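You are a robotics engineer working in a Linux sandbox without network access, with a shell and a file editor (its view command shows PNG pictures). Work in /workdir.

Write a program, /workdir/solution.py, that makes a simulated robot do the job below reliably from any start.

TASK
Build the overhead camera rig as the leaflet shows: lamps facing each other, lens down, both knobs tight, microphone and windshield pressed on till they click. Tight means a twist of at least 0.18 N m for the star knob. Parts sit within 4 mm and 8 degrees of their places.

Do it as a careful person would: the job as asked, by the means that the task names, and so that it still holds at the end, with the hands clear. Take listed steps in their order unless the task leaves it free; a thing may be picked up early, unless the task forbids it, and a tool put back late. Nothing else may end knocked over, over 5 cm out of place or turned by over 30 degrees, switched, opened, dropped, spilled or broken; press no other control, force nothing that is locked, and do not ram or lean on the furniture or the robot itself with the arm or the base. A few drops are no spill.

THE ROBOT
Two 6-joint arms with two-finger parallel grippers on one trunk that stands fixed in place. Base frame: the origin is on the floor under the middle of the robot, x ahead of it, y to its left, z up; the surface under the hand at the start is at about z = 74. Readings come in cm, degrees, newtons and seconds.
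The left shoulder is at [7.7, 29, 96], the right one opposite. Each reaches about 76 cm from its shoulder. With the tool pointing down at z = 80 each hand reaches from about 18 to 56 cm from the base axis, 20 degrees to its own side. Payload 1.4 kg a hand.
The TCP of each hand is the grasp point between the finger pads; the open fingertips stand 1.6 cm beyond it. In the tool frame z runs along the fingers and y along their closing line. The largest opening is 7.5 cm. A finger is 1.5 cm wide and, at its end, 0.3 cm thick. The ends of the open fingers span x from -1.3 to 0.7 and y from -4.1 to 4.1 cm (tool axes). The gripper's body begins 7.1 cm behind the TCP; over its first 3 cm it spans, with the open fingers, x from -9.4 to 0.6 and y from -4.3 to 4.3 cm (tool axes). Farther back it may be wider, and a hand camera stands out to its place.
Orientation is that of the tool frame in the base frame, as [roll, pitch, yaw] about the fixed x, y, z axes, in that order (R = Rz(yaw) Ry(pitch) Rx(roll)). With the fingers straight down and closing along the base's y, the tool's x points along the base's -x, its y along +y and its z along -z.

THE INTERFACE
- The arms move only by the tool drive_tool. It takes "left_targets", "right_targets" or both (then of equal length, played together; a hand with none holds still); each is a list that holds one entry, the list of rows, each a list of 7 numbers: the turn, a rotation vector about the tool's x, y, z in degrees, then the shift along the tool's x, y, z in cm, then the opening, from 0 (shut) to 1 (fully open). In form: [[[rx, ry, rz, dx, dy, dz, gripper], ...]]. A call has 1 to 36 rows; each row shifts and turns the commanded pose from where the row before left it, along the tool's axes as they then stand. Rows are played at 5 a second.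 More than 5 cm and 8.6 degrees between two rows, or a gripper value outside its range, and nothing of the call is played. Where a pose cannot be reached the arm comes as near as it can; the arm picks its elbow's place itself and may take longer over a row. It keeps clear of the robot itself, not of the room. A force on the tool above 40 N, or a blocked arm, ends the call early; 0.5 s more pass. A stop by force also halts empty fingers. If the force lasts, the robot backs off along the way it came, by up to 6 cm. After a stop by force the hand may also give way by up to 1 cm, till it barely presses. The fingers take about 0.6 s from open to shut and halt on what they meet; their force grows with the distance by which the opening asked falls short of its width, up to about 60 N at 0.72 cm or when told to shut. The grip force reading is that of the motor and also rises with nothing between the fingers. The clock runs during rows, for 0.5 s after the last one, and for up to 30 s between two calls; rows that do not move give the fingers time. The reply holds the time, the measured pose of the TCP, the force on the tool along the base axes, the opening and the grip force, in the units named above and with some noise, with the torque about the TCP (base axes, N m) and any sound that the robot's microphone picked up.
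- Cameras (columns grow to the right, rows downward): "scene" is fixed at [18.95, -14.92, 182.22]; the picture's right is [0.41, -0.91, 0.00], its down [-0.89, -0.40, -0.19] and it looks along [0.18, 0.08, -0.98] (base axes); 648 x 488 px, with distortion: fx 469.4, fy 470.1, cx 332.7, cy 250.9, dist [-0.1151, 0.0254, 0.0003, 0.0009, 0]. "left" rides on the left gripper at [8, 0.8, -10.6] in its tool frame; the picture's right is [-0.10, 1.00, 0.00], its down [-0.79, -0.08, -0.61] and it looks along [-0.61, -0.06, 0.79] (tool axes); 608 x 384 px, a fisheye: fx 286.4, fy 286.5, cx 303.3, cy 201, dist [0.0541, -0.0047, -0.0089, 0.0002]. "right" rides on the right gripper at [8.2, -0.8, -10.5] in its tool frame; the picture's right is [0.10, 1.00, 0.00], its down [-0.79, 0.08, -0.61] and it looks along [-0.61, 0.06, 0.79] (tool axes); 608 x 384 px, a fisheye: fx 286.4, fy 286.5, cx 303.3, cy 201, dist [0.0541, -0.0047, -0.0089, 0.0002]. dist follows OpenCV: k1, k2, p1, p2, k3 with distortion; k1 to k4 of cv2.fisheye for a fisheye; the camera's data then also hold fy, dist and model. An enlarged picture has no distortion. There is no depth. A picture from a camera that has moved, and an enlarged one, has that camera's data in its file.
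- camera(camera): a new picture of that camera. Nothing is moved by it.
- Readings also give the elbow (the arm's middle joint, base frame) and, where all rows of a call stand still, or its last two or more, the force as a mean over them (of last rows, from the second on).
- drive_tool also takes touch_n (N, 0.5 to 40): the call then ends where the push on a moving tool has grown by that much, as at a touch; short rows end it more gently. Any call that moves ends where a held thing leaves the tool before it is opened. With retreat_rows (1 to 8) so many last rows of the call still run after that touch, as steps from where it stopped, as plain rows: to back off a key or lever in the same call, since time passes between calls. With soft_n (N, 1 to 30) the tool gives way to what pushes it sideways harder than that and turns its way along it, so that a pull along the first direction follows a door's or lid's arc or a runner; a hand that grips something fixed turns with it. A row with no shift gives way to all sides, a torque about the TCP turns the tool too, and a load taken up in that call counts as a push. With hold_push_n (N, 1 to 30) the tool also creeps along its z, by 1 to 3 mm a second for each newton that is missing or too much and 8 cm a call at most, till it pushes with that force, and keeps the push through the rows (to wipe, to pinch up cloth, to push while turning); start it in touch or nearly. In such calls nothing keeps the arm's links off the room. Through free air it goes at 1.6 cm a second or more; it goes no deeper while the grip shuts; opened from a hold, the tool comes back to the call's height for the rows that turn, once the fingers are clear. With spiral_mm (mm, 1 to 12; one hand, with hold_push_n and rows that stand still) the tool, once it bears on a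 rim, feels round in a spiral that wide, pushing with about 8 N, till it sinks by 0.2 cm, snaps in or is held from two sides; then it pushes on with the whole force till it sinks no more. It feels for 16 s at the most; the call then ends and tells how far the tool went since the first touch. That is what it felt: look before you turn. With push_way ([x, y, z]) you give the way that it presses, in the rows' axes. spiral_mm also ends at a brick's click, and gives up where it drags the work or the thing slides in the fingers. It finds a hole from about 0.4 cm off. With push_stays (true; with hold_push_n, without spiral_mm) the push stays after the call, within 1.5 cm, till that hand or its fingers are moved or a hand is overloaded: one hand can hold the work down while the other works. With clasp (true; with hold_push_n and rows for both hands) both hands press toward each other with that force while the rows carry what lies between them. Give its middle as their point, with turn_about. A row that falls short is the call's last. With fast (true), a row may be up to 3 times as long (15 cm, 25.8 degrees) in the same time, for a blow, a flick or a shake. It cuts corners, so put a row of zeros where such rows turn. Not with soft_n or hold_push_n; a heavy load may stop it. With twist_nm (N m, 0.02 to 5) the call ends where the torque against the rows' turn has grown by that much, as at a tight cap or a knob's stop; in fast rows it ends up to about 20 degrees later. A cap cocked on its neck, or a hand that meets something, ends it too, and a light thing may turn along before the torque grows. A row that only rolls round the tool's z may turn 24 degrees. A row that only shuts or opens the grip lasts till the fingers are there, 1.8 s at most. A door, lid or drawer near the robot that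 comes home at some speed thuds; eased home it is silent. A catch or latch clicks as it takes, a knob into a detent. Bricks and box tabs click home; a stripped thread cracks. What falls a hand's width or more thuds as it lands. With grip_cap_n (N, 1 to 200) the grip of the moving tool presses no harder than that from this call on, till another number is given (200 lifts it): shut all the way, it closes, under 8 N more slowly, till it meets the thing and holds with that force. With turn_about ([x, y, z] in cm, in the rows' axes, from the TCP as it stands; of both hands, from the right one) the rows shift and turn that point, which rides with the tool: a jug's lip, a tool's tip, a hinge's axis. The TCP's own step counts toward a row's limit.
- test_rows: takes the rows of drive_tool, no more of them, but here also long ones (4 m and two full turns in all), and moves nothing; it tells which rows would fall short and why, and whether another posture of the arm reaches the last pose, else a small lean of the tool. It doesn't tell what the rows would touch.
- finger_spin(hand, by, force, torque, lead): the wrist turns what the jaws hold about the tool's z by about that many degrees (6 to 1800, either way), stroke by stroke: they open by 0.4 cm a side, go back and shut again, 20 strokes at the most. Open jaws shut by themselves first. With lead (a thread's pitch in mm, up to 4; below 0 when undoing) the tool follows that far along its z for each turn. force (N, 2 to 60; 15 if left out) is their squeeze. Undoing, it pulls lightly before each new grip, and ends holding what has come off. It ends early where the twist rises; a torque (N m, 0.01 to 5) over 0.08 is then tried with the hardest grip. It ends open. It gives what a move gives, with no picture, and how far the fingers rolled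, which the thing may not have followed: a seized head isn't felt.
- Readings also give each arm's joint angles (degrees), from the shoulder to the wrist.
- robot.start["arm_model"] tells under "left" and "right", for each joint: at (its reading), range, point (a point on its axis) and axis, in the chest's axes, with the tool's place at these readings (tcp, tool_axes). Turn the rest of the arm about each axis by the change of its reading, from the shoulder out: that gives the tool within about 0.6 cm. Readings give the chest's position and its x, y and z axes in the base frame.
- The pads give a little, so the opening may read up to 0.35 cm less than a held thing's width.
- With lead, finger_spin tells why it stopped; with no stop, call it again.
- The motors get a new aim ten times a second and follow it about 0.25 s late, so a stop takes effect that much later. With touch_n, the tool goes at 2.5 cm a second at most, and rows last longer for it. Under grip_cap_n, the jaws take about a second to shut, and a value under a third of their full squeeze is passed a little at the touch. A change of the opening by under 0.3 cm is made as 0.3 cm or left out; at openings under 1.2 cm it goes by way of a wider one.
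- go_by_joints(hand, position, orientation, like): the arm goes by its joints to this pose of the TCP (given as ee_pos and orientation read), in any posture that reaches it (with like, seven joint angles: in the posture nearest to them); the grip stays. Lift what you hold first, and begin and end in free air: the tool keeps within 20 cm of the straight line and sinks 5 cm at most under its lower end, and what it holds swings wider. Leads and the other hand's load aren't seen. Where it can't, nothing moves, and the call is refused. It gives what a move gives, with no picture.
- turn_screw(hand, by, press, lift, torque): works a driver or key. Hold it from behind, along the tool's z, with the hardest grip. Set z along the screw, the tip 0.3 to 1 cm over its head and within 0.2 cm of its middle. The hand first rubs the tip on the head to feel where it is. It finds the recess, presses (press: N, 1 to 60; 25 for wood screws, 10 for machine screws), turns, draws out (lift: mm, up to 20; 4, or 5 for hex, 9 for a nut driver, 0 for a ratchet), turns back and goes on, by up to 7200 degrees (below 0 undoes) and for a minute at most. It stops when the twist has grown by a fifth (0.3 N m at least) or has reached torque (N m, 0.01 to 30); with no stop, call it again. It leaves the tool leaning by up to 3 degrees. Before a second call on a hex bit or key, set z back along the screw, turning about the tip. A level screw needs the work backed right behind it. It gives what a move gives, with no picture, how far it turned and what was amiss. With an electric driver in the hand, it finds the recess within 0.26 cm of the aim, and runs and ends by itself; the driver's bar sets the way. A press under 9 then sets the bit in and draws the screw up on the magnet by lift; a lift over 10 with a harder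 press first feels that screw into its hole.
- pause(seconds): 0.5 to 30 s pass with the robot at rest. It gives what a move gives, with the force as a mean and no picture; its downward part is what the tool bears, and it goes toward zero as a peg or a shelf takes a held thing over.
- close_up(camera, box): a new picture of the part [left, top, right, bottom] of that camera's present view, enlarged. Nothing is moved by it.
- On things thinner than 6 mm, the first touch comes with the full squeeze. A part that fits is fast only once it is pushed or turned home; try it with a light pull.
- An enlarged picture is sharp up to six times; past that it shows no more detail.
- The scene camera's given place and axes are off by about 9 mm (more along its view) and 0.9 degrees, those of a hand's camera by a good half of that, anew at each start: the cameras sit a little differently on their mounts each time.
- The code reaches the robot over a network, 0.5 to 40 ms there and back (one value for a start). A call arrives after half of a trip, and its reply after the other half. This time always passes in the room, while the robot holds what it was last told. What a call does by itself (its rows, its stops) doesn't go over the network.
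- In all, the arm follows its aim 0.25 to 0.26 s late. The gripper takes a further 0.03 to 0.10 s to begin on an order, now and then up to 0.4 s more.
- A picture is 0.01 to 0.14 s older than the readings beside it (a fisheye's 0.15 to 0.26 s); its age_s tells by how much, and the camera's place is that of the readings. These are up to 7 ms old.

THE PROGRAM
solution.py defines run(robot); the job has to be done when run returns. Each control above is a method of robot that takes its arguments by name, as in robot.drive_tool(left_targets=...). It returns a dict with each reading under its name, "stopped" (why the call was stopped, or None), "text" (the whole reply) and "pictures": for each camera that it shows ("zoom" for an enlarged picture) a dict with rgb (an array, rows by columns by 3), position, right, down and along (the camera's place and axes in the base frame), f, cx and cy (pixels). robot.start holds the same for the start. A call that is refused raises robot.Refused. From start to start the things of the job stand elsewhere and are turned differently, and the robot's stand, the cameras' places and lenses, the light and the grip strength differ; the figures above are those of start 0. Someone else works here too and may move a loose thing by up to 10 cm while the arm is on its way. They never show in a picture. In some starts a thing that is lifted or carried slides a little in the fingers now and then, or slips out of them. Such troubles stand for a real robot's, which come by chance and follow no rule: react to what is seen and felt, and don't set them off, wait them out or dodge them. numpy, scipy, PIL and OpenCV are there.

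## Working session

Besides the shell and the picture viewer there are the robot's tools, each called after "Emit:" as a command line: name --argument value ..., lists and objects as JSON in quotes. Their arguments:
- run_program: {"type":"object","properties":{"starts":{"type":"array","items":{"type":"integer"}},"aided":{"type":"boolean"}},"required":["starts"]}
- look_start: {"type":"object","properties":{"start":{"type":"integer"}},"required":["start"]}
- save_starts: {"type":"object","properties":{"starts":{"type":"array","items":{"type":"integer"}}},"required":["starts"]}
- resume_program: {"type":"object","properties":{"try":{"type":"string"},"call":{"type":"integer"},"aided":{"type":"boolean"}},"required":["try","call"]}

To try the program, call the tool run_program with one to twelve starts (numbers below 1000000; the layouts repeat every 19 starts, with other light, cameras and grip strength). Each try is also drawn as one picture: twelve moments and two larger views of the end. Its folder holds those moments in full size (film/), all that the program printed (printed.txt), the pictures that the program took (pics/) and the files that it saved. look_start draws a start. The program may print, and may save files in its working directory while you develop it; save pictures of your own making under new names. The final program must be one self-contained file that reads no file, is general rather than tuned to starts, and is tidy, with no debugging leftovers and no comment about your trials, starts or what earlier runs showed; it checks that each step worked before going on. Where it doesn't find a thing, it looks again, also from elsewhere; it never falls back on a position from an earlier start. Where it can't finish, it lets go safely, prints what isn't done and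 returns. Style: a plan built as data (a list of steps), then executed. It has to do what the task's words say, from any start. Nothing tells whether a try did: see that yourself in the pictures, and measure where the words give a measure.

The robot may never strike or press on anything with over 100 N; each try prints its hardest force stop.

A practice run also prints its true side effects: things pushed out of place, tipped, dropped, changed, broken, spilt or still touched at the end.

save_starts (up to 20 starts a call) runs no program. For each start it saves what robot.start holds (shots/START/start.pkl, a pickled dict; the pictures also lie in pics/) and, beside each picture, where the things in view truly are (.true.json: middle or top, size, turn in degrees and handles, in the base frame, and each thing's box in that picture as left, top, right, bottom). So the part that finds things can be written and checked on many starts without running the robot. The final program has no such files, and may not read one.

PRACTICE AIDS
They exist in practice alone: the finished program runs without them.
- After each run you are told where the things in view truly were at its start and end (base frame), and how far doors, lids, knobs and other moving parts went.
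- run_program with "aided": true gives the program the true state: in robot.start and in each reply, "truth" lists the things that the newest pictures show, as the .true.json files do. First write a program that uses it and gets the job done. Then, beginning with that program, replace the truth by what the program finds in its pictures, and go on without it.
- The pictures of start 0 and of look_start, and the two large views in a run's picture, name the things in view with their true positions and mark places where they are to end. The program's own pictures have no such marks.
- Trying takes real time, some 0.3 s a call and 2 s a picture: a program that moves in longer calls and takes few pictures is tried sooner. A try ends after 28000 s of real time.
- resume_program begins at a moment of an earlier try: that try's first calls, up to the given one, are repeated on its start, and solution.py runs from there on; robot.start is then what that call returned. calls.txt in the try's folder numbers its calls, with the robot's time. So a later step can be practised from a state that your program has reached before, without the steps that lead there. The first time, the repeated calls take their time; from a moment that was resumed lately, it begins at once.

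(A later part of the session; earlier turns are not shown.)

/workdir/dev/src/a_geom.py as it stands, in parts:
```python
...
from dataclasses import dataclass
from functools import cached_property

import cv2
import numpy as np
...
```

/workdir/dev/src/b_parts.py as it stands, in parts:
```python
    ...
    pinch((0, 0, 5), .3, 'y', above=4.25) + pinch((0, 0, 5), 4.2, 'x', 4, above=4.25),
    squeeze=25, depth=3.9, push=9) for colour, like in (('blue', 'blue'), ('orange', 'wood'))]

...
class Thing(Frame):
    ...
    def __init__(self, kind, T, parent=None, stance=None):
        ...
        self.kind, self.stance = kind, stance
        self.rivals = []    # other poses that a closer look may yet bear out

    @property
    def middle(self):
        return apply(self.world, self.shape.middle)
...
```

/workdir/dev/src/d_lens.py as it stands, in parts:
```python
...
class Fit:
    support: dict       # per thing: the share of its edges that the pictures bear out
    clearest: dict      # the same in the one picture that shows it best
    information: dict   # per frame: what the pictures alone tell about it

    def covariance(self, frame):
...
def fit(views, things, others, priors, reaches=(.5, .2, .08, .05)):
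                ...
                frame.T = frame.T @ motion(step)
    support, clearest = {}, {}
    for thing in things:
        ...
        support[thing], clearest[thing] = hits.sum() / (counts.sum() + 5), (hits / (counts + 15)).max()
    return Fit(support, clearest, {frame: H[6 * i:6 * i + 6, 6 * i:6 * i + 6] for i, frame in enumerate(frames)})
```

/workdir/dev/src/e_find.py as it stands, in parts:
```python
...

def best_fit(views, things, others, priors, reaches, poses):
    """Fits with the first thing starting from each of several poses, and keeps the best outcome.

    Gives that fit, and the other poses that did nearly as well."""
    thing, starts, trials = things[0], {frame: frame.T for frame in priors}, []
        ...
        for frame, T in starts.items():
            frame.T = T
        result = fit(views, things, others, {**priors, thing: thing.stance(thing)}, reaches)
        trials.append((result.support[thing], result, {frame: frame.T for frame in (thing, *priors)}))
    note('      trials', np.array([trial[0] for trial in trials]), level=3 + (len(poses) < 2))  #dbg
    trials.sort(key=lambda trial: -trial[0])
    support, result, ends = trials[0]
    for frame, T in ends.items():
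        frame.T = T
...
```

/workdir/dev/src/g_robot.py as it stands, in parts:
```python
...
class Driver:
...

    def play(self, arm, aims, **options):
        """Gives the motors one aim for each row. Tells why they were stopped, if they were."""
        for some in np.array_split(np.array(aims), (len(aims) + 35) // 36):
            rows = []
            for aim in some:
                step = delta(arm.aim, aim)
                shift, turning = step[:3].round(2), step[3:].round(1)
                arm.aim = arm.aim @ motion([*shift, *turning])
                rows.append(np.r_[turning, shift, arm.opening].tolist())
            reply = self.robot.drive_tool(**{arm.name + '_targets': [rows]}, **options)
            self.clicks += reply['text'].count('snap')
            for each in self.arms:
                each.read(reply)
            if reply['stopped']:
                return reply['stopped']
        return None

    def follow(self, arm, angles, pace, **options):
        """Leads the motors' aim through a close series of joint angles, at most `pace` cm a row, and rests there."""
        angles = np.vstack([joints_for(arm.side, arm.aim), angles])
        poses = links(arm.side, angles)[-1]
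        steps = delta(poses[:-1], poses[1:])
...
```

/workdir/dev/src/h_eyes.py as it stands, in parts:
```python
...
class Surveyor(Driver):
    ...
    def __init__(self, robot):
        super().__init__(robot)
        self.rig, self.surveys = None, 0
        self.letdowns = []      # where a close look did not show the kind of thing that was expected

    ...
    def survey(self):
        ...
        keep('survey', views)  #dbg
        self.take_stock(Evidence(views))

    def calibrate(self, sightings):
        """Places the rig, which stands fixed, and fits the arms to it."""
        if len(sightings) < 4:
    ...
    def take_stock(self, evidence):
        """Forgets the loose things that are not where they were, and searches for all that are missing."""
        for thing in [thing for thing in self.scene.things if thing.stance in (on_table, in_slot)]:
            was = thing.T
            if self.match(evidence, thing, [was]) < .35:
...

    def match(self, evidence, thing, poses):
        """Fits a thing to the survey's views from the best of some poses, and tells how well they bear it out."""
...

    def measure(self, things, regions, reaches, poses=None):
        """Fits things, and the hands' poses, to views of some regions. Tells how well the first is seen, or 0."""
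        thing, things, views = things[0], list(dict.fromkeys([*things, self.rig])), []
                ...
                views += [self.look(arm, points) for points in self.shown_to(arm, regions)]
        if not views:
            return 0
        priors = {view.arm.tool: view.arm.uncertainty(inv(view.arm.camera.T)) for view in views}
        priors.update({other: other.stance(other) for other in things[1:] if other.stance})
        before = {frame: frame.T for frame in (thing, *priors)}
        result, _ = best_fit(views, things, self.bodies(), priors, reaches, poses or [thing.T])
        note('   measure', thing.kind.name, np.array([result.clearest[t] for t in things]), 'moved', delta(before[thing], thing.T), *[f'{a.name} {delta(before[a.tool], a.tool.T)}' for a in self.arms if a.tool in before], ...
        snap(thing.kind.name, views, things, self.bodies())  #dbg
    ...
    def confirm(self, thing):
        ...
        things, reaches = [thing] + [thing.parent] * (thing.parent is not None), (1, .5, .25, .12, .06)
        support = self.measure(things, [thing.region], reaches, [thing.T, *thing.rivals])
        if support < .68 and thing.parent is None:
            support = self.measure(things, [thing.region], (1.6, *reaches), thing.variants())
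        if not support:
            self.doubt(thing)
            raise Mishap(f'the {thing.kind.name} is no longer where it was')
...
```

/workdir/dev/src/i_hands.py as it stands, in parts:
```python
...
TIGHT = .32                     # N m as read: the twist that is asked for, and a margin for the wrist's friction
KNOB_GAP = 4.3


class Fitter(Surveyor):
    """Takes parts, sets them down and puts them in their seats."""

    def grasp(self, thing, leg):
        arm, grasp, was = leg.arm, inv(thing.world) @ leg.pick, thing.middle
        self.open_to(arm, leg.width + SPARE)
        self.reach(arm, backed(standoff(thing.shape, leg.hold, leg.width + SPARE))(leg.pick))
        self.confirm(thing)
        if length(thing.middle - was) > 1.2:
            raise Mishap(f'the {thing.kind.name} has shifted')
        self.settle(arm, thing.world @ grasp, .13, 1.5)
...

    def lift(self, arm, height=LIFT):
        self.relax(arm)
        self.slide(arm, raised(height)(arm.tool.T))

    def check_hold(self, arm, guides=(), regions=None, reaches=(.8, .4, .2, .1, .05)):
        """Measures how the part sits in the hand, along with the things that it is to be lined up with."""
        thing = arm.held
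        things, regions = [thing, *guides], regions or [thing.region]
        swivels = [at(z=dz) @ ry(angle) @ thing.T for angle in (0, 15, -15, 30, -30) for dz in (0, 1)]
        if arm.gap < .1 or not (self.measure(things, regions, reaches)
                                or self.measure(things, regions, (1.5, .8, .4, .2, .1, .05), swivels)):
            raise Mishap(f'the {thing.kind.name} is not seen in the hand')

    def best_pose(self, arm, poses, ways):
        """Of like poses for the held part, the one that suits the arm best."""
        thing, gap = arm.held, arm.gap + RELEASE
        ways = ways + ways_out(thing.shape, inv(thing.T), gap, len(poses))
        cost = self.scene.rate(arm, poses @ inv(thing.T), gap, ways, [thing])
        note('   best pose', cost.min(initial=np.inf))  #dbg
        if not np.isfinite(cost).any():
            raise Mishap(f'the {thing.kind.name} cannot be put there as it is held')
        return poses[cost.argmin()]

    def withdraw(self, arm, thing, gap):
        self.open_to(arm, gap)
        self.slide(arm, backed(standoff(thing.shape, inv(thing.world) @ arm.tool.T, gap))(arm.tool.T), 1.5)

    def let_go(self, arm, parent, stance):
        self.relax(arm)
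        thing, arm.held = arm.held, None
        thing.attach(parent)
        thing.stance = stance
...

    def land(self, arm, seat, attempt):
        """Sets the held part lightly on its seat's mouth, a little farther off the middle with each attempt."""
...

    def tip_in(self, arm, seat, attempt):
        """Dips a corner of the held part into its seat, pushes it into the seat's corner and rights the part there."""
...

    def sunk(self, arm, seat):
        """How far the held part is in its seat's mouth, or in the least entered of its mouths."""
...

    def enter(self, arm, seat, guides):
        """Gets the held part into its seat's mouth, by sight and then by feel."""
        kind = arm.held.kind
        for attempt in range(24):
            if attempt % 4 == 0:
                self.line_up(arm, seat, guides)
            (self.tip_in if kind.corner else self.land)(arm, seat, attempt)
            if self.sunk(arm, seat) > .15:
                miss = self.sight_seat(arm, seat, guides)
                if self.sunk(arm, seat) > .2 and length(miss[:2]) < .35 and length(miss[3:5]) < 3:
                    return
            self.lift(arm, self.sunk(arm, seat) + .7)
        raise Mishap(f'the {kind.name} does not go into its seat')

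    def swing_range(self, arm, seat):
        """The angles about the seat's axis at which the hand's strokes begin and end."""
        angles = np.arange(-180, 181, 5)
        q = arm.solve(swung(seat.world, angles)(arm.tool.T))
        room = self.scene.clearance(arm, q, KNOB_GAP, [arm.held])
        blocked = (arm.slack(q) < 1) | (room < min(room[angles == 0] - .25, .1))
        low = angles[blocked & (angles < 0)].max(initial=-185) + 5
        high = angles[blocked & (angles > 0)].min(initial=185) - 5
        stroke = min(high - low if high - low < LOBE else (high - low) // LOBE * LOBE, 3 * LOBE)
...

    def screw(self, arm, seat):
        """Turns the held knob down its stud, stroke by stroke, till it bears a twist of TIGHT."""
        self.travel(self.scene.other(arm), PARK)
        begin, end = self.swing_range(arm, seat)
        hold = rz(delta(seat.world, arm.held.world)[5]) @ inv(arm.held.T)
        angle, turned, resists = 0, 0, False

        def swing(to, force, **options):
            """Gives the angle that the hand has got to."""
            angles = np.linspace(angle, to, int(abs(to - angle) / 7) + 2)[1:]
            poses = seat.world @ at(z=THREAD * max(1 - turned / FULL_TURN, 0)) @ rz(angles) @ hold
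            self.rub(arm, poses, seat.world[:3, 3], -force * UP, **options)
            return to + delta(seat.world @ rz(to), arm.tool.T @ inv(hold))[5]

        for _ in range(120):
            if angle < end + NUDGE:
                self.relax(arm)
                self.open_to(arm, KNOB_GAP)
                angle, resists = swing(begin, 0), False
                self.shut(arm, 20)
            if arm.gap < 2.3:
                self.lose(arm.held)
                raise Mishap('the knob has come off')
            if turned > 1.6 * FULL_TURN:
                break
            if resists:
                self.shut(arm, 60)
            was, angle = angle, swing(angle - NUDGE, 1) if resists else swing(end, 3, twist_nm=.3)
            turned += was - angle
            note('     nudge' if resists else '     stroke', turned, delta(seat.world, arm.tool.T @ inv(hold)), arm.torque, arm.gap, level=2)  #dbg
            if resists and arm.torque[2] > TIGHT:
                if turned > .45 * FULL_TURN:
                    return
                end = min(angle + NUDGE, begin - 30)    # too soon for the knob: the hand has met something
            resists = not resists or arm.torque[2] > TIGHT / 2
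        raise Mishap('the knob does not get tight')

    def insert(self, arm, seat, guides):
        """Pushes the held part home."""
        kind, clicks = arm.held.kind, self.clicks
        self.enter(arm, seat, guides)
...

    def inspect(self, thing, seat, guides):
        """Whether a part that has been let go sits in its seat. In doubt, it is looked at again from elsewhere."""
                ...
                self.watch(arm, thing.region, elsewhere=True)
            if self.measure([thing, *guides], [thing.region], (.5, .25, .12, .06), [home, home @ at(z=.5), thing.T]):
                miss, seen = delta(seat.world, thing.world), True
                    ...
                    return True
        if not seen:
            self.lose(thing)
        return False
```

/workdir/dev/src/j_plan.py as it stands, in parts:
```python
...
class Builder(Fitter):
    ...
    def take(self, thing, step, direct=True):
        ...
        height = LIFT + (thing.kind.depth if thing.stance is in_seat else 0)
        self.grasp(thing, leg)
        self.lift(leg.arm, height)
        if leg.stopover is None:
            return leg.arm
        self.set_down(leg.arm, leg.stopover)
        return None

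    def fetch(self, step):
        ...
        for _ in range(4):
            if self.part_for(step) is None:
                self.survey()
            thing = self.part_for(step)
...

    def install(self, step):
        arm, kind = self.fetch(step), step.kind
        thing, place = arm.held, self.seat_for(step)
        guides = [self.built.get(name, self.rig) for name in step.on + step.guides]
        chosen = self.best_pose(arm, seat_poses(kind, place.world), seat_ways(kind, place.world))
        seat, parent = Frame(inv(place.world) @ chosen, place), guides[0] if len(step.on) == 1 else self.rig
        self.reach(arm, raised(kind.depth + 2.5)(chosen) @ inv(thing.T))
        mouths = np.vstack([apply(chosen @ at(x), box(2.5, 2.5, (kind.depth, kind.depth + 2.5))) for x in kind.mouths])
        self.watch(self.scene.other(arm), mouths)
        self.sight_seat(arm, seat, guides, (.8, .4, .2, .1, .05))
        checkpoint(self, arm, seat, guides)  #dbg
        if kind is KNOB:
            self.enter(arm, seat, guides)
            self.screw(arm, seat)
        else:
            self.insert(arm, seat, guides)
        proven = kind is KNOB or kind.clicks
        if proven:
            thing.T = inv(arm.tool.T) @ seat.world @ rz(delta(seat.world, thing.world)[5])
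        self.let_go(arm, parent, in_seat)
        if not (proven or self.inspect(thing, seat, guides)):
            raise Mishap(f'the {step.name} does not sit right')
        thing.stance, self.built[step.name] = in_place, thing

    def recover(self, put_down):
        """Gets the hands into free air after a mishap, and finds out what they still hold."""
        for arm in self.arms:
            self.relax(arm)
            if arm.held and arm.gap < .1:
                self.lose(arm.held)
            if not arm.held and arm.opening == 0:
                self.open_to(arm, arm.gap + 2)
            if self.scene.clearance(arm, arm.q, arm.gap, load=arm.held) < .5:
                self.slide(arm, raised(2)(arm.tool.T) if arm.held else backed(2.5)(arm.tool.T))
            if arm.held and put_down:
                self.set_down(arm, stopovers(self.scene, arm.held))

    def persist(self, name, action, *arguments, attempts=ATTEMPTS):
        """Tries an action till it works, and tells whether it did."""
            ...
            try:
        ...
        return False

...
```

```bash
cd /workdir && export OMP_NUM_THREADS=1 && cat > tmp/e1.py <<'EOF'
exec(open('dev/ed.py').read())
# rows never too long
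between('g_robot.py','    def play(','    def follow(','''    def play(self, arm, aims, **options):
        """Gives the motors one aim after another, in rows. Tells why they were stopped, if they were."""
        rows, reached = [], [arm.aim]
        for aim in aims:
            step = delta(reached[-1], aim)
            for remaining in range(int(max(length(step[:3]) / 4.8, length(step[3:]) / 8.4)) + 1, 0, -1):
                step = delta(reached[-1], aim) / remaining
                shift, turning = step[:3].round(2), step[3:].round(1)
                reached.append(reached[-1] @ motion([*shift, *turning]))
                rows.append(np.r_[turning, shift, arm.opening].tolist())
        for some in np.array_split(np.arange(len(rows)), (len(rows) + 35) // 36):
            reply = self.robot.drive_tool(**{arm.name + '_targets': [[rows[i] for i in some]]}, **options)
            arm.aim = reached[some[-1] + 1]
            self.clicks += reply['text'].count('snap')
            for each in self.arms:
                each.read(reply)
            if reply['stopped']:
                return reply['stopped']
        return None

''')
# poorest view, early exit
sub('d_lens.py','''    clearest: dict      # the same in the one picture that shows it best
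''','''    clearest: dict      # the same in the one picture that shows it best
    poorest: dict       # and in the one that bears it out least
''')
sub('d_lens.py','support, clearest = {}, {}','support, clearest, poorest = {}, {}, {}')
sub('d_lens.py','''    return Fit(support, clearest, {frame: H[6 * i:6 * i + 6, 6 * i:6 * i + 6] for i, frame in enumerate(frames)})''',
'''        poorest[thing] = min(((hits + 10) / (counts + 10)).min(), clearest[thing])
    information = {frame: H[6 * i:6 * i + 6, 6 * i:6 * i + 6] for i, frame in enumerate(frames)}
    return Fit(support, clearest, poorest, information)''')
sub('e_find.py','def best_fit(views, things, others, priors, reaches, poses):','def best_fit(views, things, others, priors, reaches, poses, enough=1.0):')
sub('e_find.py','''    Gives that fit, and the other poses that did nearly as well."""''','''    It ends once every picture bears the thing out `enough`. Gives the fit, and the poses that did nearly as well."""''')
sub('e_find.py','''        trials.append((result.support[thing], result, {frame: frame.T for frame in (thing, *priors)}))
    note('      trials', np.array([trial[0] for trial in trials]), level=3 + (len(poses) < 2))  #dbg
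''','''        trials.append((result.support[thing] + .02 * (not trials), result, {frame: frame.T for frame in (thing, *priors)}))
        if result.poorest[thing] > enough:
            break
    note('      trials', np.array([trial[0] for trial in trials[:14]]), level=3 + (len(trials) < 2))  #dbg
''')
sub('h_eyes.py','''    def measure(self, things, regions, reaches, poses=None):
        """Fits things, and the hands' poses, to views of some regions. Tells how well the first is seen, or 0."""''','''    def measure(self, things, regions, reaches, poses, enough=1.0):
        """Fits things, and the hands' poses, to views of some regions. Gives None if the first thing is not seen."""''')
sub('h_eyes.py','''        if not views:
            return 0
''','''        if not views:
            return None
''')
sub('h_eyes.py','priors, reaches, poses or [thing.T])','priors, reaches, poses, enough)')
sub('h_eyes.py',"np.array([result.clearest[t] for t in things]), 'moved'","np.array([result.clearest[t] for t in things]), result.poorest[thing], 'moved'")
sub('h_eyes.py','''                frame.T = T
            return 0
        for arm in self.arms:
            arm.correct(arm.tool.T)
        return result.clearest[thing]
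''','''                frame.T = T
            return None
        for arm in self.arms:
            arm.correct(arm.tool.T)
            if arm.held is thing: note('      lash', arm.name, arm.q, arm.lead, 100 * (joints_for(arm.side, inv(arm.footing(arm.errors)) @ arm.tool.T) - joints_for(arm.side, inv(arm.footing(arm.errors)) @ arm.bent_pose())), arm.strain, level=3)  #dbg
        return result
''')
sub('h_eyes.py','''        support = self.measure(things, [thing.region], reaches, [thing.T, *thing.rivals])
        if support < .68 and thing.parent is None:
            support = self.measure(things, [thing.region], (1.6, *reaches), thing.variants())
        if not support:
''','''        result = self.measure(things, [thing.region], reaches, [thing.T, *thing.rivals])
        if thing.parent is None and not (result and result.clearest[thing] > .62):
            result = self.measure(things, [thing.region], (1.6, *reaches), thing.variants())
        if not result:
''')
# the rig can be found anew
sub('h_eyes.py','"""Places the rig, which stands fixed, and fits the arms to it."""','"""Places the rig, and fits the arms to it."""')
sub('h_eyes.py','''        for thing in [thing for thing in self.scene.things if thing.stance in (on_table, in_slot)]:
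''','''        self.follow_rig(evidence)
        for thing in [thing for thing in self.scene.things if thing.stance in (on_table, in_slot)]:
''')
sub('h_eyes.py','''    def match(self, evidence, thing, poses):''','''    def follow_rig(self, evidence):
        """Finds the rig anew if it has been moved."""
        found = Thing(BASE, self.rig.T, None, on_table)
        views, parts = evidence.best_views(found.middle), [thing for thing in self.scene.things if thing is not self.rig]
        poses = chain([found.T], (T for view in views if (T := spot_rig(view)) is not None))
        result, _ = best_fit(views, [found], parts, {}, (1.2, .7, .4, .2, .1), poses, enough=.5)
        shift = delta(self.rig.T, found.T) * [1, 1, 0, 0, 0, 1]
        note('   rig', result.support[found], result.poorest[found], shift)  #dbg
        if result.support[found] > .5 and length(shift * [1, 1, 0, 0, 0, .3]) > .7:
            self.rig.T = self.rig.T @ motion(shift)

    def match(self, evidence, thing, poses):''')
sub('a_geom.py','from functools import cached_property\n','from functools import cached_property\nfrom itertools import chain\n')
sub('h_eyes.py','''        self.rig, self.surveys = None, 0
''','''        self.rig, self.surveys, self.stale = None, 0, False
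''')
sub('h_eyes.py','''        self.take_stock(Evidence(views))
''','''        self.take_stock(Evidence(views))
        self.stale = False
''')
sub('b_parts.py','''        self.rivals = []    # other poses that a closer look may yet bear out
''','''        self.rivals = []        # other poses that a closer look may yet bear out
        self.entered = False    # whether it stands straight in its seat's mouth, or deeper
        self.turned = 0         # how far it has been screwed on
''')
sub('b_parts.py','squeeze=25, depth=3.9, push=9)','squeeze=30, depth=3.9, push=17)')

# hands
between('i_hands.py','    def lift(','    def withdraw(','''    def lift(self, arm, height=LIFT):
        self.relax(arm)
        arm.held.entered = False
        self.slide(arm, raised(height)(arm.tool.T))

    def check_hold(self, arm, guides=(), regions=None, reaches=(.8, .4, .2, .1, .05)):
        """Measures how the part sits in the hand, along with the things that it is to be lined up with."""
        thing, sight = arm.held, unit(arm.camera.T[:3, 3])
        things, regions = [thing, *guides], regions or [thing.region]
        slides = [pose(depth * sight) @ thing.T for depth in (0, .5, -.5, 1, -1)]
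        swivels = [at(z=dz) @ ry(angle) @ thing.T for angle in (0, 15, -15, 30, -30) for dz in (0, 1)]
        result = arm.gap > .1 and (self.measure(things, regions, reaches, slides, enough=.5)
                                   or self.measure(things, regions, (1.5, .8, .4, .2, .1, .05), swivels))
        if not result:
            raise Mishap(f'the {thing.kind.name} is not seen in the hand')
        if guides and result.clearest[guides[0]] < .35:
            self.stale = True
            raise Mishap(f'the {guides[0].kind.name} is not where it was')

    def best_pose(self, arm, poses, ways, short=0):
        """Of like poses for the held part, the one that suits the arm best. If need be, it may stay `short` of it."""
        thing, gap = arm.held, arm.gap + RELEASE
        ways = ways + ways_out(thing.shape, inv(thing.T), gap, len(poses))
        for height in 0, short:
            cost = self.scene.rate(arm, raised(height)(poses) @ inv(thing.T), gap, ways, [thing])
            note('   best pose', cost.min(initial=np.inf))  #dbg
            if np.isfinite(cost).any():
                return poses[cost.argmin()]
        raise Mishap(f'the {thing.kind.name} cannot be put there as it is held')

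''')
between('i_hands.py','    def land(','    def tip_in(','''    def land(self, arm, spot):
        """Sets the held part lightly on a spot of its seat's mouth."""
        self.hover(arm, spot, .35, .1)
        self.press(arm, raised(arm.held.kind.depth - .2)(spot.world) @ inv(arm.held.T), spot.world[:3, 3], 1.7)

''')
between('i_hands.py','    def sunk(','    def swing_range(','''    def enter(self, arm, seat, guides):
        """Gets the held part into its seat's mouth, by sight and then by feel."""
        thing, drift = arm.held, np.zeros(2)
        for attempt in range(12 if thing.kind.corner else 40):
            if attempt % 4 == 0:
                self.line_up(arm, seat, guides)
            if thing.kind.corner:
                self.tip_in(arm, seat, attempt)
            else:
                spot = apply(rz(137.5 * attempt), [.025 * attempt ** .5, 0, 0])[:2]
                self.land(arm, Frame(at(*spot - drift), seat))
                drift += .3 * (delta(seat.world, thing.world)[:2] - spot).clip(-.3, .3)
            note('     at', delta(seat.world, thing.world), arm.force, level=2)  #dbg
            if sunk(thing, seat) > .15:
                self.sight_seat(arm, seat, guides)
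                if has_entered(thing, seat):
                    thing.entered, thing.turned = True, 0
                    return
            self.lift(arm, sunk(thing, seat) + .7)
        raise Mishap(f'the {thing.kind.name} does not go into its seat')

''')
sub('i_hands.py','''KNOB_GAP = 4.3

''','''KNOB_GAP = 4.3


def sunk(thing, seat):
    """How far a part is in its seat's mouth, or in the least entered of its mouths."""
    return thing.kind.depth - apply(inv(seat.world) @ thing.world, [(x, 0, 0) for x in thing.kind.mouths])[:, 2].max()


def has_entered(thing, seat):
    T = inv(seat.world) @ thing.world
    return sunk(thing, seat) > .2 and length(T[:2, 3]) < .35 and angle_between(T[:3, 2], UP) < 3

''')
between('i_hands.py','    def screw(','    def inspect(','''    def screw(self, arm, seat):
        """Turns the held knob down its stud, stroke by stroke, till it bears a twist of TIGHT."""
        self.travel(self.scene.other(arm), PARK)
        knob, (begin, end) = arm.held, self.swing_range(arm, seat)
        hold = rz(delta(seat.world, knob.world)[5]) @ inv(knob.T)
        angle, resists = 0, False

        def hand_at(angles):
            return seat.world @ at(z=THREAD * max(1 - knob.turned / FULL_TURN, 0)) @ rz(angles) @ hold

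        def swing(to, force, **options):
            """Gives the angle that the hand has got to."""
            poses = hand_at(np.linspace(angle, to, int(abs(to - angle) / 7) + 2)[1:])
            self.rub(arm, poses, seat.world[:3, 3], -force * UP, **options)
            return to + delta(seat.world @ rz(to), arm.tool.T @ inv(hold))[5]

        for _ in range(120):
            if angle < end + NUDGE:
                self.relax(arm)
                self.open_to(arm, KNOB_GAP)
                angle, resists = swing(begin, 0), False
                self.settle(arm, hand_at(angle), .2)
                self.shut(arm, 20)
            if arm.gap < 2.3:
                self.lose(knob)
                raise Mishap('the knob has come off')
            if resists:
                self.shut(arm, 60)
            was, angle = angle, swing(angle - NUDGE, 1) if resists else swing(end, 3, twist_nm=.3)
            knob.turned += was - angle
            note('     nudge' if resists else '     stroke', knob.turned, delta(seat.world, arm.tool.T @ inv(hold)), arm.torque, arm.gap, level=2)  #dbg
            if resists and arm.torque[2] > TIGHT:
                if knob.turned > .45 * FULL_TURN:
                    return True
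                end = min(angle + NUDGE, begin - 30)    # too soon for the knob: the hand has met something
            resists = not resists or arm.torque[2] > TIGHT / 2
            if knob.turned > 1.7 * FULL_TURN:
                knob.entered = False
                break
        raise Mishap('the knob does not get tight')

    def push_home(self, arm, seat, guides):
        """Pushes the held part down its seat, and tells whether it clicked."""
        thing, kind, clicks = arm.held, arm.held.kind, self.clicks
        for extra in (1, 1.3, 1.3):
            self.sink(arm, seat, kind.push * extra)
            if kind.clicks and self.clicks > clicks:
                return True
            miss = self.sight_seat(arm, seat, guides)
            note('   sunk', miss, self.clicks - clicks)  #dbg
            if miss[2] < .25 and not kind.clicks:
                break
        if sunk(thing, seat) < kind.depth / 2:
            self.lift(arm, sunk(thing, seat) + 1)
            raise Mishap(f'the {kind.name} does not go home')
        return False

''')
sub('i_hands.py','''        if not seen:
            self.lose(thing)
''','''        thing.entered = has_entered(thing, seat)
        if not seen:
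            self.lose(thing)
''')
sub('i_hands.py','[home, home @ at(z=.5), thing.T]):','[home, home @ at(z=.5), thing.T]):')

# plan
sub('j_plan.py','''        self.grasp(thing, leg)
        self.lift(leg.arm, height)
        if leg.stopover is None:
            return leg.arm
''','''        self.grasp(thing, leg)
        if thing.entered:
            return leg.arm
        self.lift(leg.arm, height)
        if leg.stopover is None:
            return leg.arm
''')
sub('j_plan.py','            if self.part_for(step) is None:\n','            if self.stale or self.part_for(step) is None:\n')
between('j_plan.py','    def install(','    def persist(','''    def install(self, step):
        arm, kind = self.fetch(step), step.kind
        thing, place = arm.held, self.seat_for(step)
        guides = [self.built.get(name, self.rig) for name in step.on + step.guides]
        poses = seat_poses(kind, place.world)
        if thing.entered:
            chosen = poses[length(delta(poses, thing.world)).argmin()]
        else:
            chosen = self.best_pose(arm, poses, seat_ways(kind, place.world), short=kind.depth / 2)
            self.reach(arm, raised(kind.depth + 2.5)(chosen) @ inv(thing.T))
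        seat = Frame(inv(place.world) @ chosen, place)
        mouths = np.vstack([apply(chosen @ at(x), box(2.5, 2.5, (kind.depth, kind.depth + 2.5))) for x in kind.mouths])
        self.watch(self.scene.other(arm), mouths)
        self.sight_seat(arm, seat, guides, (.8, .4, .2, .1, .05))
        checkpoint(self, arm, seat, guides)  #dbg
        if not thing.entered:
            self.enter(arm, seat, guides)
        proven = self.screw(arm, seat) if kind is KNOB else self.push_home(arm, seat, guides)
        if proven:
            thing.T = inv(arm.tool.T) @ seat.world @ rz(delta(seat.world, thing.world)[5])
        self.let_go(arm, guides[0] if len(step.on) == 1 else self.rig, in_seat)
        if not (proven or self.inspect(thing, seat, guides)):
            raise Mishap(f'the {step.name} does not sit right')
        thing.stance, self.built[step.name] = in_place, thing

    def recover(self, afresh):
        """Gets the hands into free air after a mishap. To begin afresh, it also empties them and has all looked over."""
        self.stale |= afresh
        for arm in self.arms:
            self.relax(arm)
            if arm.held and arm.gap < .1:
                self.lose(arm.held)
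            if arm.held and (arm.held.entered or arm.opening > 0):
                self.let_go(arm, self.rig, in_seat)
            if not arm.held and arm.opening == 0:
                self.open_to(arm, arm.gap + 2)
            if self.scene.clearance(arm, arm.q, arm.gap, load=arm.held) < .5:
                self.slide(arm, raised(2)(arm.tool.T) if arm.held else backed(2.5)(arm.tool.T))
            if arm.held and afresh:
                self.set_down(arm, stopovers(self.scene, arm.held))

''')
sub('j_plan.py','self.recover(put_down=attempt % 2 == 1 or attempt == attempts - 1)','self.recover(afresh=attempt % 2 == 1 or attempt == attempts - 1)')
sub('j_plan.py','''            with suppress(Mishap, self.robot.Refused):
                if arm.held:
                    self.let_go(arm, None, on_table)
                self.travel(arm, PARK)
''','''            if thing := arm.held:
                with suppress(Mishap, self.robot.Refused):
                    self.set_down(arm, [pose(spot) @ rz(yaw) for spot in free_spots(self.scene, thing) for yaw in (0, 90)])
            with suppress(Mishap, self.robot.Refused):
                if arm.held:
                    self.let_go(arm, None, on_table)
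                self.travel(arm, PARK)
''')
EOF
python tmp/e1.py && grep -n "self.sunk\|\.measure(\|insert" dev/src/*.py | cut -c1-170; cat > tmp/t4.py <<'EOF'
exec(open('/workdir/dev/stock.py').read())
for run in RUNS[int(sys.argv[1])::2]:
    t0=time.time()
    b,views,true=load(run); reclass(views); b.take_stock(Evidence(views))
    print(run,judge(b,true),f'{time.time()-t0:.0f}s',flush=True)
    b.stale=False; dump(b,f'/workdir/tmp/stock_{run.split("start")[1]}.pkl')
EOF
(python tmp/t4.py 0 > tmp/d1.txt 2>&1 & python tmp/t4.py 1 > tmp/d2.txt 2>&1; wait; cat tmp/d1.txt tmp/d2.txt)
```

```text
dev/src/h_eyes.py:229:        result = self.measure(things, [thing.region], reaches, [thing.T, *thing.rivals])
dev/src/h_eyes.py:231:            result = self.measure(things, [thing.region], (1.6, *reaches), thing.variants())
dev/src/i_hands.py:48:        result = arm.gap > .1 and (self.measure(things, regions, reaches, slides, enough=.5)
dev/src/i_hands.py:49:                                   or self.measure(things, regions, (1.5, .8, .4, .2, .1, .05), swivels))
dev/src/i_hands.py:252:            if self.measure([thing, *guides], [thing.region], (.5, .25, .12, .06), [home, home @ at(z=.5), thing.T]):
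025_start101 [] 18s
025_start104 [] 47s
025_start95 [] 50s
025_start97 [] 17s
026_start11 [] 23s
026_start15 [] 36s
027_start12 [] 38s
027_start16 [] 26s
027_start52 [] 27s
027_start55 [] 22s
014_start22 [] 21s
014_start43 [] 40s
025_start103 [] 16s
025_start105 [] 24s
025_start96 [] 14s
025_start99 [] 33s
026_start13 [] 17s
026_start18 [] 19s
027_start14 [] 27s
027_start17 [] 17s
027_start54 [] 23s
027_start56 [] 43s
014_start26 [] 53s
```

```bash
cd /workdir && export OMP_NUM_THREADS=1 && python dev/build.py && wc -l solution.py && cat dev/resume.txt; ls dev dev/src
```

```text
2288 solution.py
/workdir/runs/023_start43/cp_853.pkl
dev:
all0.py
base0.py
build.py
dry.py
ed.py
exp1.py
exp2.py
lg
lib.py
mont.py
replay.py
resume.txt
shapefit.py
shapes0.py
sn.py
src
stock.py
vis0.py

dev/src:
a_geom.py
b_parts.py
c_arm.py
d_lens.py
e_find.py
f_plan.py
g_robot.py
h_eyes.py
i_hands.py
j_plan.py
y_exp.py
z_debug.py
```

```bash
cd /workdir && cat dev/src/g_robot.py dev/src/h_eyes.py
```

```text
# ------------------------------------------------------------------------------------- robot

class Driver:
    """Moves the arms and takes pictures."""

    def __init__(self, robot):
        self.robot = robot
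        self.arms = [Arm(name, robot.start) for name in ('left', 'right')]
        self.scene = Scene(self.arms)
        self.clicks = 0

    def play(self, arm, aims, **options):
        """Gives the motors one aim after another, in rows. Tells why they were stopped, if they were."""
        rows, reached = [], [arm.aim]
        for aim in aims:
            step = delta(reached[-1], aim)
            for remaining in range(int(max(length(step[:3]) / 4.8, length(step[3:]) / 8.4)) + 1, 0, -1):
                step = delta(reached[-1], aim) / remaining
                shift, turning = step[:3].round(2), step[3:].round(1)
                reached.append(reached[-1] @ motion([*shift, *turning]))
                rows.append(np.r_[turning, shift, arm.opening].tolist())
        for some in np.array_split(np.arange(len(rows)), (len(rows) + 35) // 36):
            reply = self.robot.drive_tool(**{arm.name + '_targets': [[rows[i] for i in some]]}, **options)
            arm.aim = reached[some[-1] + 1]
            self.clicks += reply['text'].count('snap')
            for each in self.arms:
                each.read(reply)
            if reply['stopped']:
                return reply['stopped']
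        return None

    def follow(self, arm, angles, pace, **options):
        """Leads the motors' aim through a close series of joint angles, at most `pace` cm a row, and rests there."""
        angles = np.vstack([joints_for(arm.side, arm.aim), angles])
        poses = links(arm.side, angles)[-1]
        steps = delta(poses[:-1], poses[1:])
        rows = np.r_[0, np.cumsum(np.maximum(length(steps[:, :3]) / pace, length(steps[:, 3:]) / min(8, 3 * pace)))]
        stops = np.r_[np.linspace(0, rows[-1], int(rows[-1]) + 2)[1:], rows[-1], rows[-1]]
        angles = np.stack([np.interp(stops, rows, joint) for joint in angles.T], -1)
        return self.play(arm, links(arm.side, angles)[-1], **options)

    def glide(self, arm, angles, pace):
        """Moves through free air, with each joint's aim as far ahead as its friction needs."""
        arm.feel_free()
        last = angles[-1] - angles[-20]
        if stopped := self.follow(arm, angles + np.where(np.abs(last) > FRICTION / 8, FRICTION * np.sign(last), arm.lead), pace):
            raise Mishap('the arm was stopped: ' + stopped)

    def travel(self, arm, goal):
        """Brings the arm to the joint angles `goal` by a free way."""
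        for tolerance in (1, 1.5, 2, 3):
            miss = delta(arm.true_pose(goal), arm.true_pose(arm.q))
            if length(miss[:3]) < tolerance and length(miss[3:]) < 2.5 * tolerance:
                return
            arm.correct(arm.bent_pose())
            arm.located = False
            path = plan_path(self.scene, arm, goal)
            self.glide(arm, np.vstack([np.linspace(a, b, 60) for a, b in zip(path, path[1:])]), 4)
            arm.feel_free()
        raise Mishap('the arm does not get there')

    def line(self, arm, T):
        """Joint angles along the straight line from the tool to the true pose T."""
        return arm.solve(arm.tool.T @ motion(np.linspace(0, 1, 20)[:, None] * delta(arm.tool.T, T)))

    def slide(self, arm, T, pace=1.0):
        arm.feel_free()
        self.glide(arm, self.line(arm, T), pace)

    def settle(self, arm, T, tolerance=.1, pace=1.0):
        """Slides to T, and then makes up for what the soft joints leave over."""
        for _ in range(4):
            self.slide(arm, T, pace)
            arm.feel_free()
            miss = T[:3, 3] - arm.tool.T[:3, 3]
            note('      settle', miss * 10, length(delta(T, arm.tool.T)[3:]), arm.force, level=3)  #dbg
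            if length(miss * [1, 1, .5]) < tolerance and length(delta(T, arm.tool.T)[3:]) < 10 * tolerance:
                break

    def bear(self, arm, T, point, force):
        """The motors' aim with which the tool, held at the true pose T, exerts a force at a point."""
        q = arm.solve(T)
        return q + joint_torques(arm.side, q, point, force) * (1 / STIFFNESS + arm.errors[12:18])

    def press(self, arm, T, point, force):
        """Presses straight down. Aiming the tool lower instead would make the soft wrist shove sideways."""
        way = arm.solve(raised(-1)(T)) - arm.solve(T)
        aim = self.bear(arm, T, point, -force * UP) + np.where(np.abs(way) > .15, FRICTION * np.sign(way), arm.lead)
        return self.follow(arm, np.linspace(joints_for(arm.side, arm.aim), aim, 20), 1.2)

    def rub(self, arm, poses, point, forces, **options):
        """Takes the tool through a series of poses, one a row, while it exerts a force or a series of them."""
        way = np.diff(arm.solve(poses), axis=0, prepend=[arm.q])
        aims = [self.bear(arm, T, point, force) for T, force in zip(poses, np.broadcast_to(forces, (len(poses), 3)))]
        aims = links(arm.side, aims + FRICTION * np.clip(way / .05, -1, 1))[-1]
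        return self.play(arm, [*aims, aims[-1], aims[-1]], **options)

    def relax(self, arm):
        """Takes the strain off the arm where it stands."""
        for _ in range(2):
            if np.abs(arm.strain / STIFFNESS).max() > .5:
                self.follow(arm, np.linspace(joints_for(arm.side, arm.aim), arm.solve(arm.tool.T), 20), 2.5)

    def open_to(self, arm, gap):
        arm.opening = min(gap / FULL_GAP, 1.0)
        self.play(arm, [arm.aim])

    def shut(self, arm, force):
        arm.opening = 0.0
        self.play(arm, [arm.aim] * 3, grip_cap_n=force)

    def look(self, arm, points=None):
        """A view from the arm's camera; a close one if there are points to be shown."""
        screen = self.scene.other(arm).screen()
        if points is None:
            return View(self.robot.camera(camera=arm.name)['pictures'][arm.name], arm, screen)
        pixels = arm.pixels(points)
        middle, half = (pixels.min(0) + pixels.max(0)) / 2, np.clip(np.ptp(pixels, axis=0).max() / 2, 45, 185)
        middle = np.clip(middle, half, arm.lens.size - half)
        region = np.r_[middle - half, middle + half].astype(int).tolist()
        return View(self.robot.close_up(camera=arm.name, box=region)['pictures']['zoom'], arm, screen)


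# Joint angles, alike for both arms: where an arm waits and watches, and from where it surveys the table.
PARK = np.array([-5, -10, 94, 76, 84, -35.0])
ASIDE = np.array([-25, 7, 82, 76, 70, -50.0])
SURVEY = np.array([ASIDE, (-24, -24, 114, 77, 88, 10), (-8, -24, 114, 75, 70, 18), (14, -27, 115, 76, 90, 3),
                   (17, -19, 111, 57, 84, -6), (38, 5, 83, 78, 90, 10), (42, 28, 55, 78, 100, 45),
                   (8, 25, 62, 76, 85, -25), PARK])


class Surveyor(Driver):
    """Finds out where things are, and where the arms truly are."""

    def __init__(self, robot):
        super().__init__(robot)
        self.rig, self.surveys, self.stale = None, 0, False
        self.letdowns = []      # where a close look did not show the kind of thing that was expected

    def all_of(self, kind):
        return [thing for thing in self.scene.things if thing.kind is kind]

    def sight_fingers(self, arm):
        """Measures how the camera sits on the hand."""
        tips = apply(arm.tool.T, box((-3, 1), 9, (-2, 1.6)))
        for points, reaches in ((None, (1.6, 1, .6, .3, .1)), (tips, (.2, .1, .05))):
            prior = {arm.camera: spread(arm.camera, (.4, .3, .7), .4, arm.camera.world)}
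            result = fit([self.look(arm, points)], [arm.fingers], [], prior, reaches)
        if result.support[arm.fingers] < .5:
            arm.camera.T = arm.given_mount
            return
        arm.mount_sighting = arm.camera.T, result.covariance(arm.camera) + np.diag([.03] * 3 + [.1] * 3) ** 2

    def sight_rig(self, wide):
        """Where the rig is seen from a wide view and a close one; and the camera's pose on it, with its covariance."""
        T = spot_rig(wide)
        if T is None:
            return None
        rig, close = Thing(BASE, T), self.look(wide.arm, apply(T, BASE.shape.bounds)).freeze()
        result = fit([close], [rig], [], {close.camera: spread(close.camera, 2, 3)}, (.3, .15, .08, .05))
        relative = inv(T) @ close.camera.T
        return (T, relative, result.covariance(close.camera)) if result.support[rig] > .45 else None

    def survey(self):
        """Looks the table over from many sides, calibrates the arms, and finds whatever is not yet known.

        Each further survey looks from other places."""
        views, sightings = [], []
        places = SURVEY + min(self.surveys, 1) * np.random.default_rng(self.surveys).uniform(-8, 8, SURVEY.shape)
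        self.surveys += 1
        for arm in self.arms:
            self.travel(arm, PARK)
        for arm in self.arms:
            for q in places:
                if self.surveys > 1 and (arm.slack(q) < 2 or self.scene.clearance(arm, q, arm.gap) < MARGIN):
                    continue
                self.travel(arm, q)
                if arm.mount_sighting is None:
                    self.sight_fingers(arm)
                view = self.look(arm).freeze()
                view.classes = classify(view, self.arms)
                views.append(view)
                if self.rig is None and (sighting := self.sight_rig(view)):
                    sightings.append((view, *sighting))
            self.travel(arm, PARK)
        if self.rig is None:
            self.calibrate(sightings)
        for view in views:
            view.camera.T = view.arm.camera_pose(view.q, view.arm.errors)
        keep('survey', views)  #dbg
        self.take_stock(Evidence(views))
        self.stale = False

    def calibrate(self, sightings):
        """Places the rig, and fits the arms to it."""
        if len(sightings) < 4:
            raise Mishap('the base of the rig is not found')
        x, y, yaw = np.median([(*T[:2, 3], np.arctan2(T[1, 0], T[0, 0])) for _, T, _, _ in sightings], 0)
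        self.rig = Thing(BASE, at(x, y, TABLE) @ rz(np.degrees(yaw)))
        self.scene.things.append(self.rig)
        for _ in range(3):
            self.rig.T = at(*-np.mean([arm.errors[:2] for arm in self.arms], 0)) @ self.rig.T
            for arm in self.arms:
                arm.sightings = [(view.q, self.rig.T @ relative, covariance)
                                 for view, _, relative, covariance in sightings if view.arm is arm]
                arm.learn()
        for arm in self.arms:  #dbg
            note(arm.name, len(arm.sightings), arm.errors, np.abs([delta(arm.camera_pose(q, arm.errors), T) for q, T, _ in arm.sightings]).max(0))  #dbg
        note('rig', self.rig.T[:2, 3], np.degrees(self.rig.T[1, 0]))  #dbg

    def take_stock(self, evidence):
        """Forgets the loose things that are not where they were, and searches for all that are missing."""
        self.follow_rig(evidence)
        for thing in [thing for thing in self.scene.things if thing.stance in (on_table, in_slot)]:
            was = thing.T
            if self.match(evidence, thing, [was]) < .35:
                self.lose(thing)
            elif length(delta(was, thing.T)[:3]) < .5:
                thing.T = was
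        for thing in self.scene.things:
            evidence.take(thing)
        for i, kind in enumerate(INVENTORY):
            if len(self.all_of(kind)) <= INVENTORY[:i].count(kind) and (thing := self.search(evidence, kind)):
                self.scene.things.append(thing)
                evidence.take(thing)
        self.scene.furnish(*evidence.clutter())

    def follow_rig(self, evidence):
        """Finds the rig anew if it has been moved."""
        found = Thing(BASE, self.rig.T, None, on_table)
        views, parts = evidence.best_views(found.middle), [thing for thing in self.scene.things if thing is not self.rig]
        poses = chain([found.T], (T for view in views if (T := spot_rig(view)) is not None))
        result, _ = best_fit(views, [found], parts, {}, (1.2, .7, .4, .2, .1), poses, enough=.5)
        shift = delta(self.rig.T, found.T) * [1, 1, 0, 0, 0, 1]
        note('   rig', result.support[found], result.poorest[found], shift)  #dbg
        if result.support[found] > .5 and length(shift * [1, 1, 0, 0, 0, .3]) > .7:
            self.rig.T = self.rig.T @ motion(shift)

    def match(self, evidence, thing, poses):
        """Fits a thing to the survey's views from the best of some poses, and tells how well they bear it out."""
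        views = evidence.best_views(thing.middle)
        result, rivals = best_fit(views, [thing], self.scene.things, {}, (1.2, .7, .4, .2, .1), poses)
        thing.rivals = (rivals or thing.rivals)[:4]
        return result.support[thing]

    def candidates(self, evidence, kind):
        """Things of a kind where there may be one, each with a score and its likely poses."""
        for block in self.all_of(BLOCK_OF.get(kind)):
            filled = [thing.T[0, 3] for thing in self.scene.things if thing.parent is block]
            yield from [(1, Thing(kind, slot, block, in_slot), [slot])
                        for slot in SLOTS if all(abs(x - slot[0, 3]) > 1 for x in filled)]
        yield from ((score, Thing(kind, poses[0], None, on_table), poses)
                    for score, poses in evidence.guesses(kind) if score > .35)

    def search(self, evidence, kind):
        """The best match for a kind of thing among all that is not yet accounted for, or None."""
        best, merit = None, 0
        for score, thing, poses in self.candidates(evidence, kind):
            if .8 * score < merit:
                break
            support = self.match(evidence, thing, poses)
            if thing.parent is None and .25 < support < .66 and (support + .15) * score > merit:
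                support = self.match(evidence, thing, thing.variants())
            note(f'   {kind.name} {thing.world[:2, 3].round(1)} score {score:.2f} support {support:.2f}', level=3)  #dbg
            score *= .6 ** sum(other is kind and length(spot - thing.middle) < 3 for other, spot in self.letdowns)
            if support > .3 and score * support > merit:
                best, merit = thing, score * support
        note(kind.name, best and best.world[:2, 3], round(merit, 2), level=2)  #dbg
        return best

    def bodies(self):
        return self.scene.things + [part for arm in self.arms for part in (arm.fingers, arm.palm)]

    def reach(self, arm, T):
        """Brings the tool to the true pose T, once the other arm has made room."""
        other = self.scene.other(arm)
        arm.correct(arm.bent_pose())
        for rest in (PARK, ASIDE):
            self.travel(other, rest)
            if apart(arm.balls(arm.solve(T), arm.gap, arm.held), other.bulk()) > 6:
                break
        self.travel(arm, arm.solve(T))

    def watch(self, arm, points, elsewhere=False):
        """Brings the arm to where its camera has a good view of the points, if there is such a place."""
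        q = plan_lookout(self.scene, arm, points, elsewhere)
        if q is not None:
            with suppress(Mishap):
                self.travel(arm, q)

    def locate(self, view):
        """Corrects a hand's pose by what a wide view shows of the rig, and refines the arm's calibration."""
        arm, view = view.arm, copy(view).freeze()
        prior = {view.camera: 6 * arm.uncertainty(np.eye(4))}
        result = fit([view], [self.rig], self.bodies(), prior, (1.4, .8, .4, .2, .1))
        note('   locate', arm.name, result.support[self.rig], delta(arm.tool.T, view.camera.T @ inv(arm.camera.T)), level=2)  #dbg
        if result.support[self.rig] > .55:
            arm.sightings.append((arm.q, view.camera.T, result.covariance(view.camera)))
            arm.learn()
            arm.correct(view.camera.T @ inv(arm.camera.T))
        arm.located = True

    def shown_to(self, arm, regions):
        """Those of the regions that lie in the open before the arm's camera."""
        eye, screen = arm.camera.world[:3, 3], self.scene.other(arm).screen()
        return [points for points in regions if arm.lens.shows(arm.pixels(points.mean(0)), 20)
                and length(points.mean(0) - eye) < 50 and not screened(eye, points, screen).all()]

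    def measure(self, things, regions, reaches, poses, enough=1.0):
        """Fits things, and the hands' poses, to views of some regions. Gives None if the first thing is not seen."""
        thing, things, views = things[0], list(dict.fromkeys([*things, self.rig])), []
        for arm in self.arms:
            if self.shown_to(arm, regions):
                views.append(self.look(arm))
                if not arm.located:
                    self.locate(views[-1])
                views += [self.look(arm, points) for points in self.shown_to(arm, regions)]
        if not views:
            return None
        priors = {view.arm.tool: view.arm.uncertainty(inv(view.arm.camera.T)) for view in views}
        priors.update({other: other.stance(other) for other in things[1:] if other.stance})
        before = {frame: frame.T for frame in (thing, *priors)}
        result, _ = best_fit(views, things, self.bodies(), priors, reaches, poses, enough)
        note('   measure', thing.kind.name, np.array([result.clearest[t] for t in things]), result.poorest[thing], 'moved', delta(before[thing], thing.T), *[f'{a.name} {delta(before[a.tool], a.tool.T)}' for a in self.arms if a.tool in before], level=2)  #dbg
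        snap(thing.kind.name, views, things, self.bodies())  #dbg
        if result.clearest[thing] < .5:
            for frame, T in before.items():
                frame.T = T
            return None
        for arm in self.arms:
            arm.correct(arm.tool.T)
            if arm.held is thing: note('      lash', arm.name, arm.q, arm.lead, 100 * (joints_for(arm.side, inv(arm.footing(arm.errors)) @ arm.tool.T) - joints_for(arm.side, inv(arm.footing(arm.errors)) @ arm.bent_pose())), arm.strain, level=3)  #dbg
        return result

    def lose(self, thing):
        """Forgets a thing, and all that stands on it, so that it is searched for anew."""
        self.scene.things = [other for other in self.scene.things if not other.rides_on(thing)]
        for arm in self.arms:
            if arm.held is thing:
                arm.held = None

    def doubt(self, thing):
        """Forgets a thing that is not as it seemed, so that other places are favoured in the next search."""
        self.letdowns.append((thing.kind, thing.middle))
        self.lose(thing.parent if thing.stance is in_slot else thing)

    def confirm(self, thing):
        """Looks closely whether a loose thing is still where it was, and refines its pose."""
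        things, reaches = [thing] + [thing.parent] * (thing.parent is not None), (1, .5, .25, .12, .06)
        result = self.measure(things, [thing.region], reaches, [thing.T, *thing.rivals])
        if thing.parent is None and not (result and result.clearest[thing] > .62):
            result = self.measure(things, [thing.region], (1.6, *reaches), thing.variants())
        if not result:
            self.doubt(thing)
            raise Mishap(f'the {thing.kind.name} is no longer where it was')
        thing.rivals = []
```

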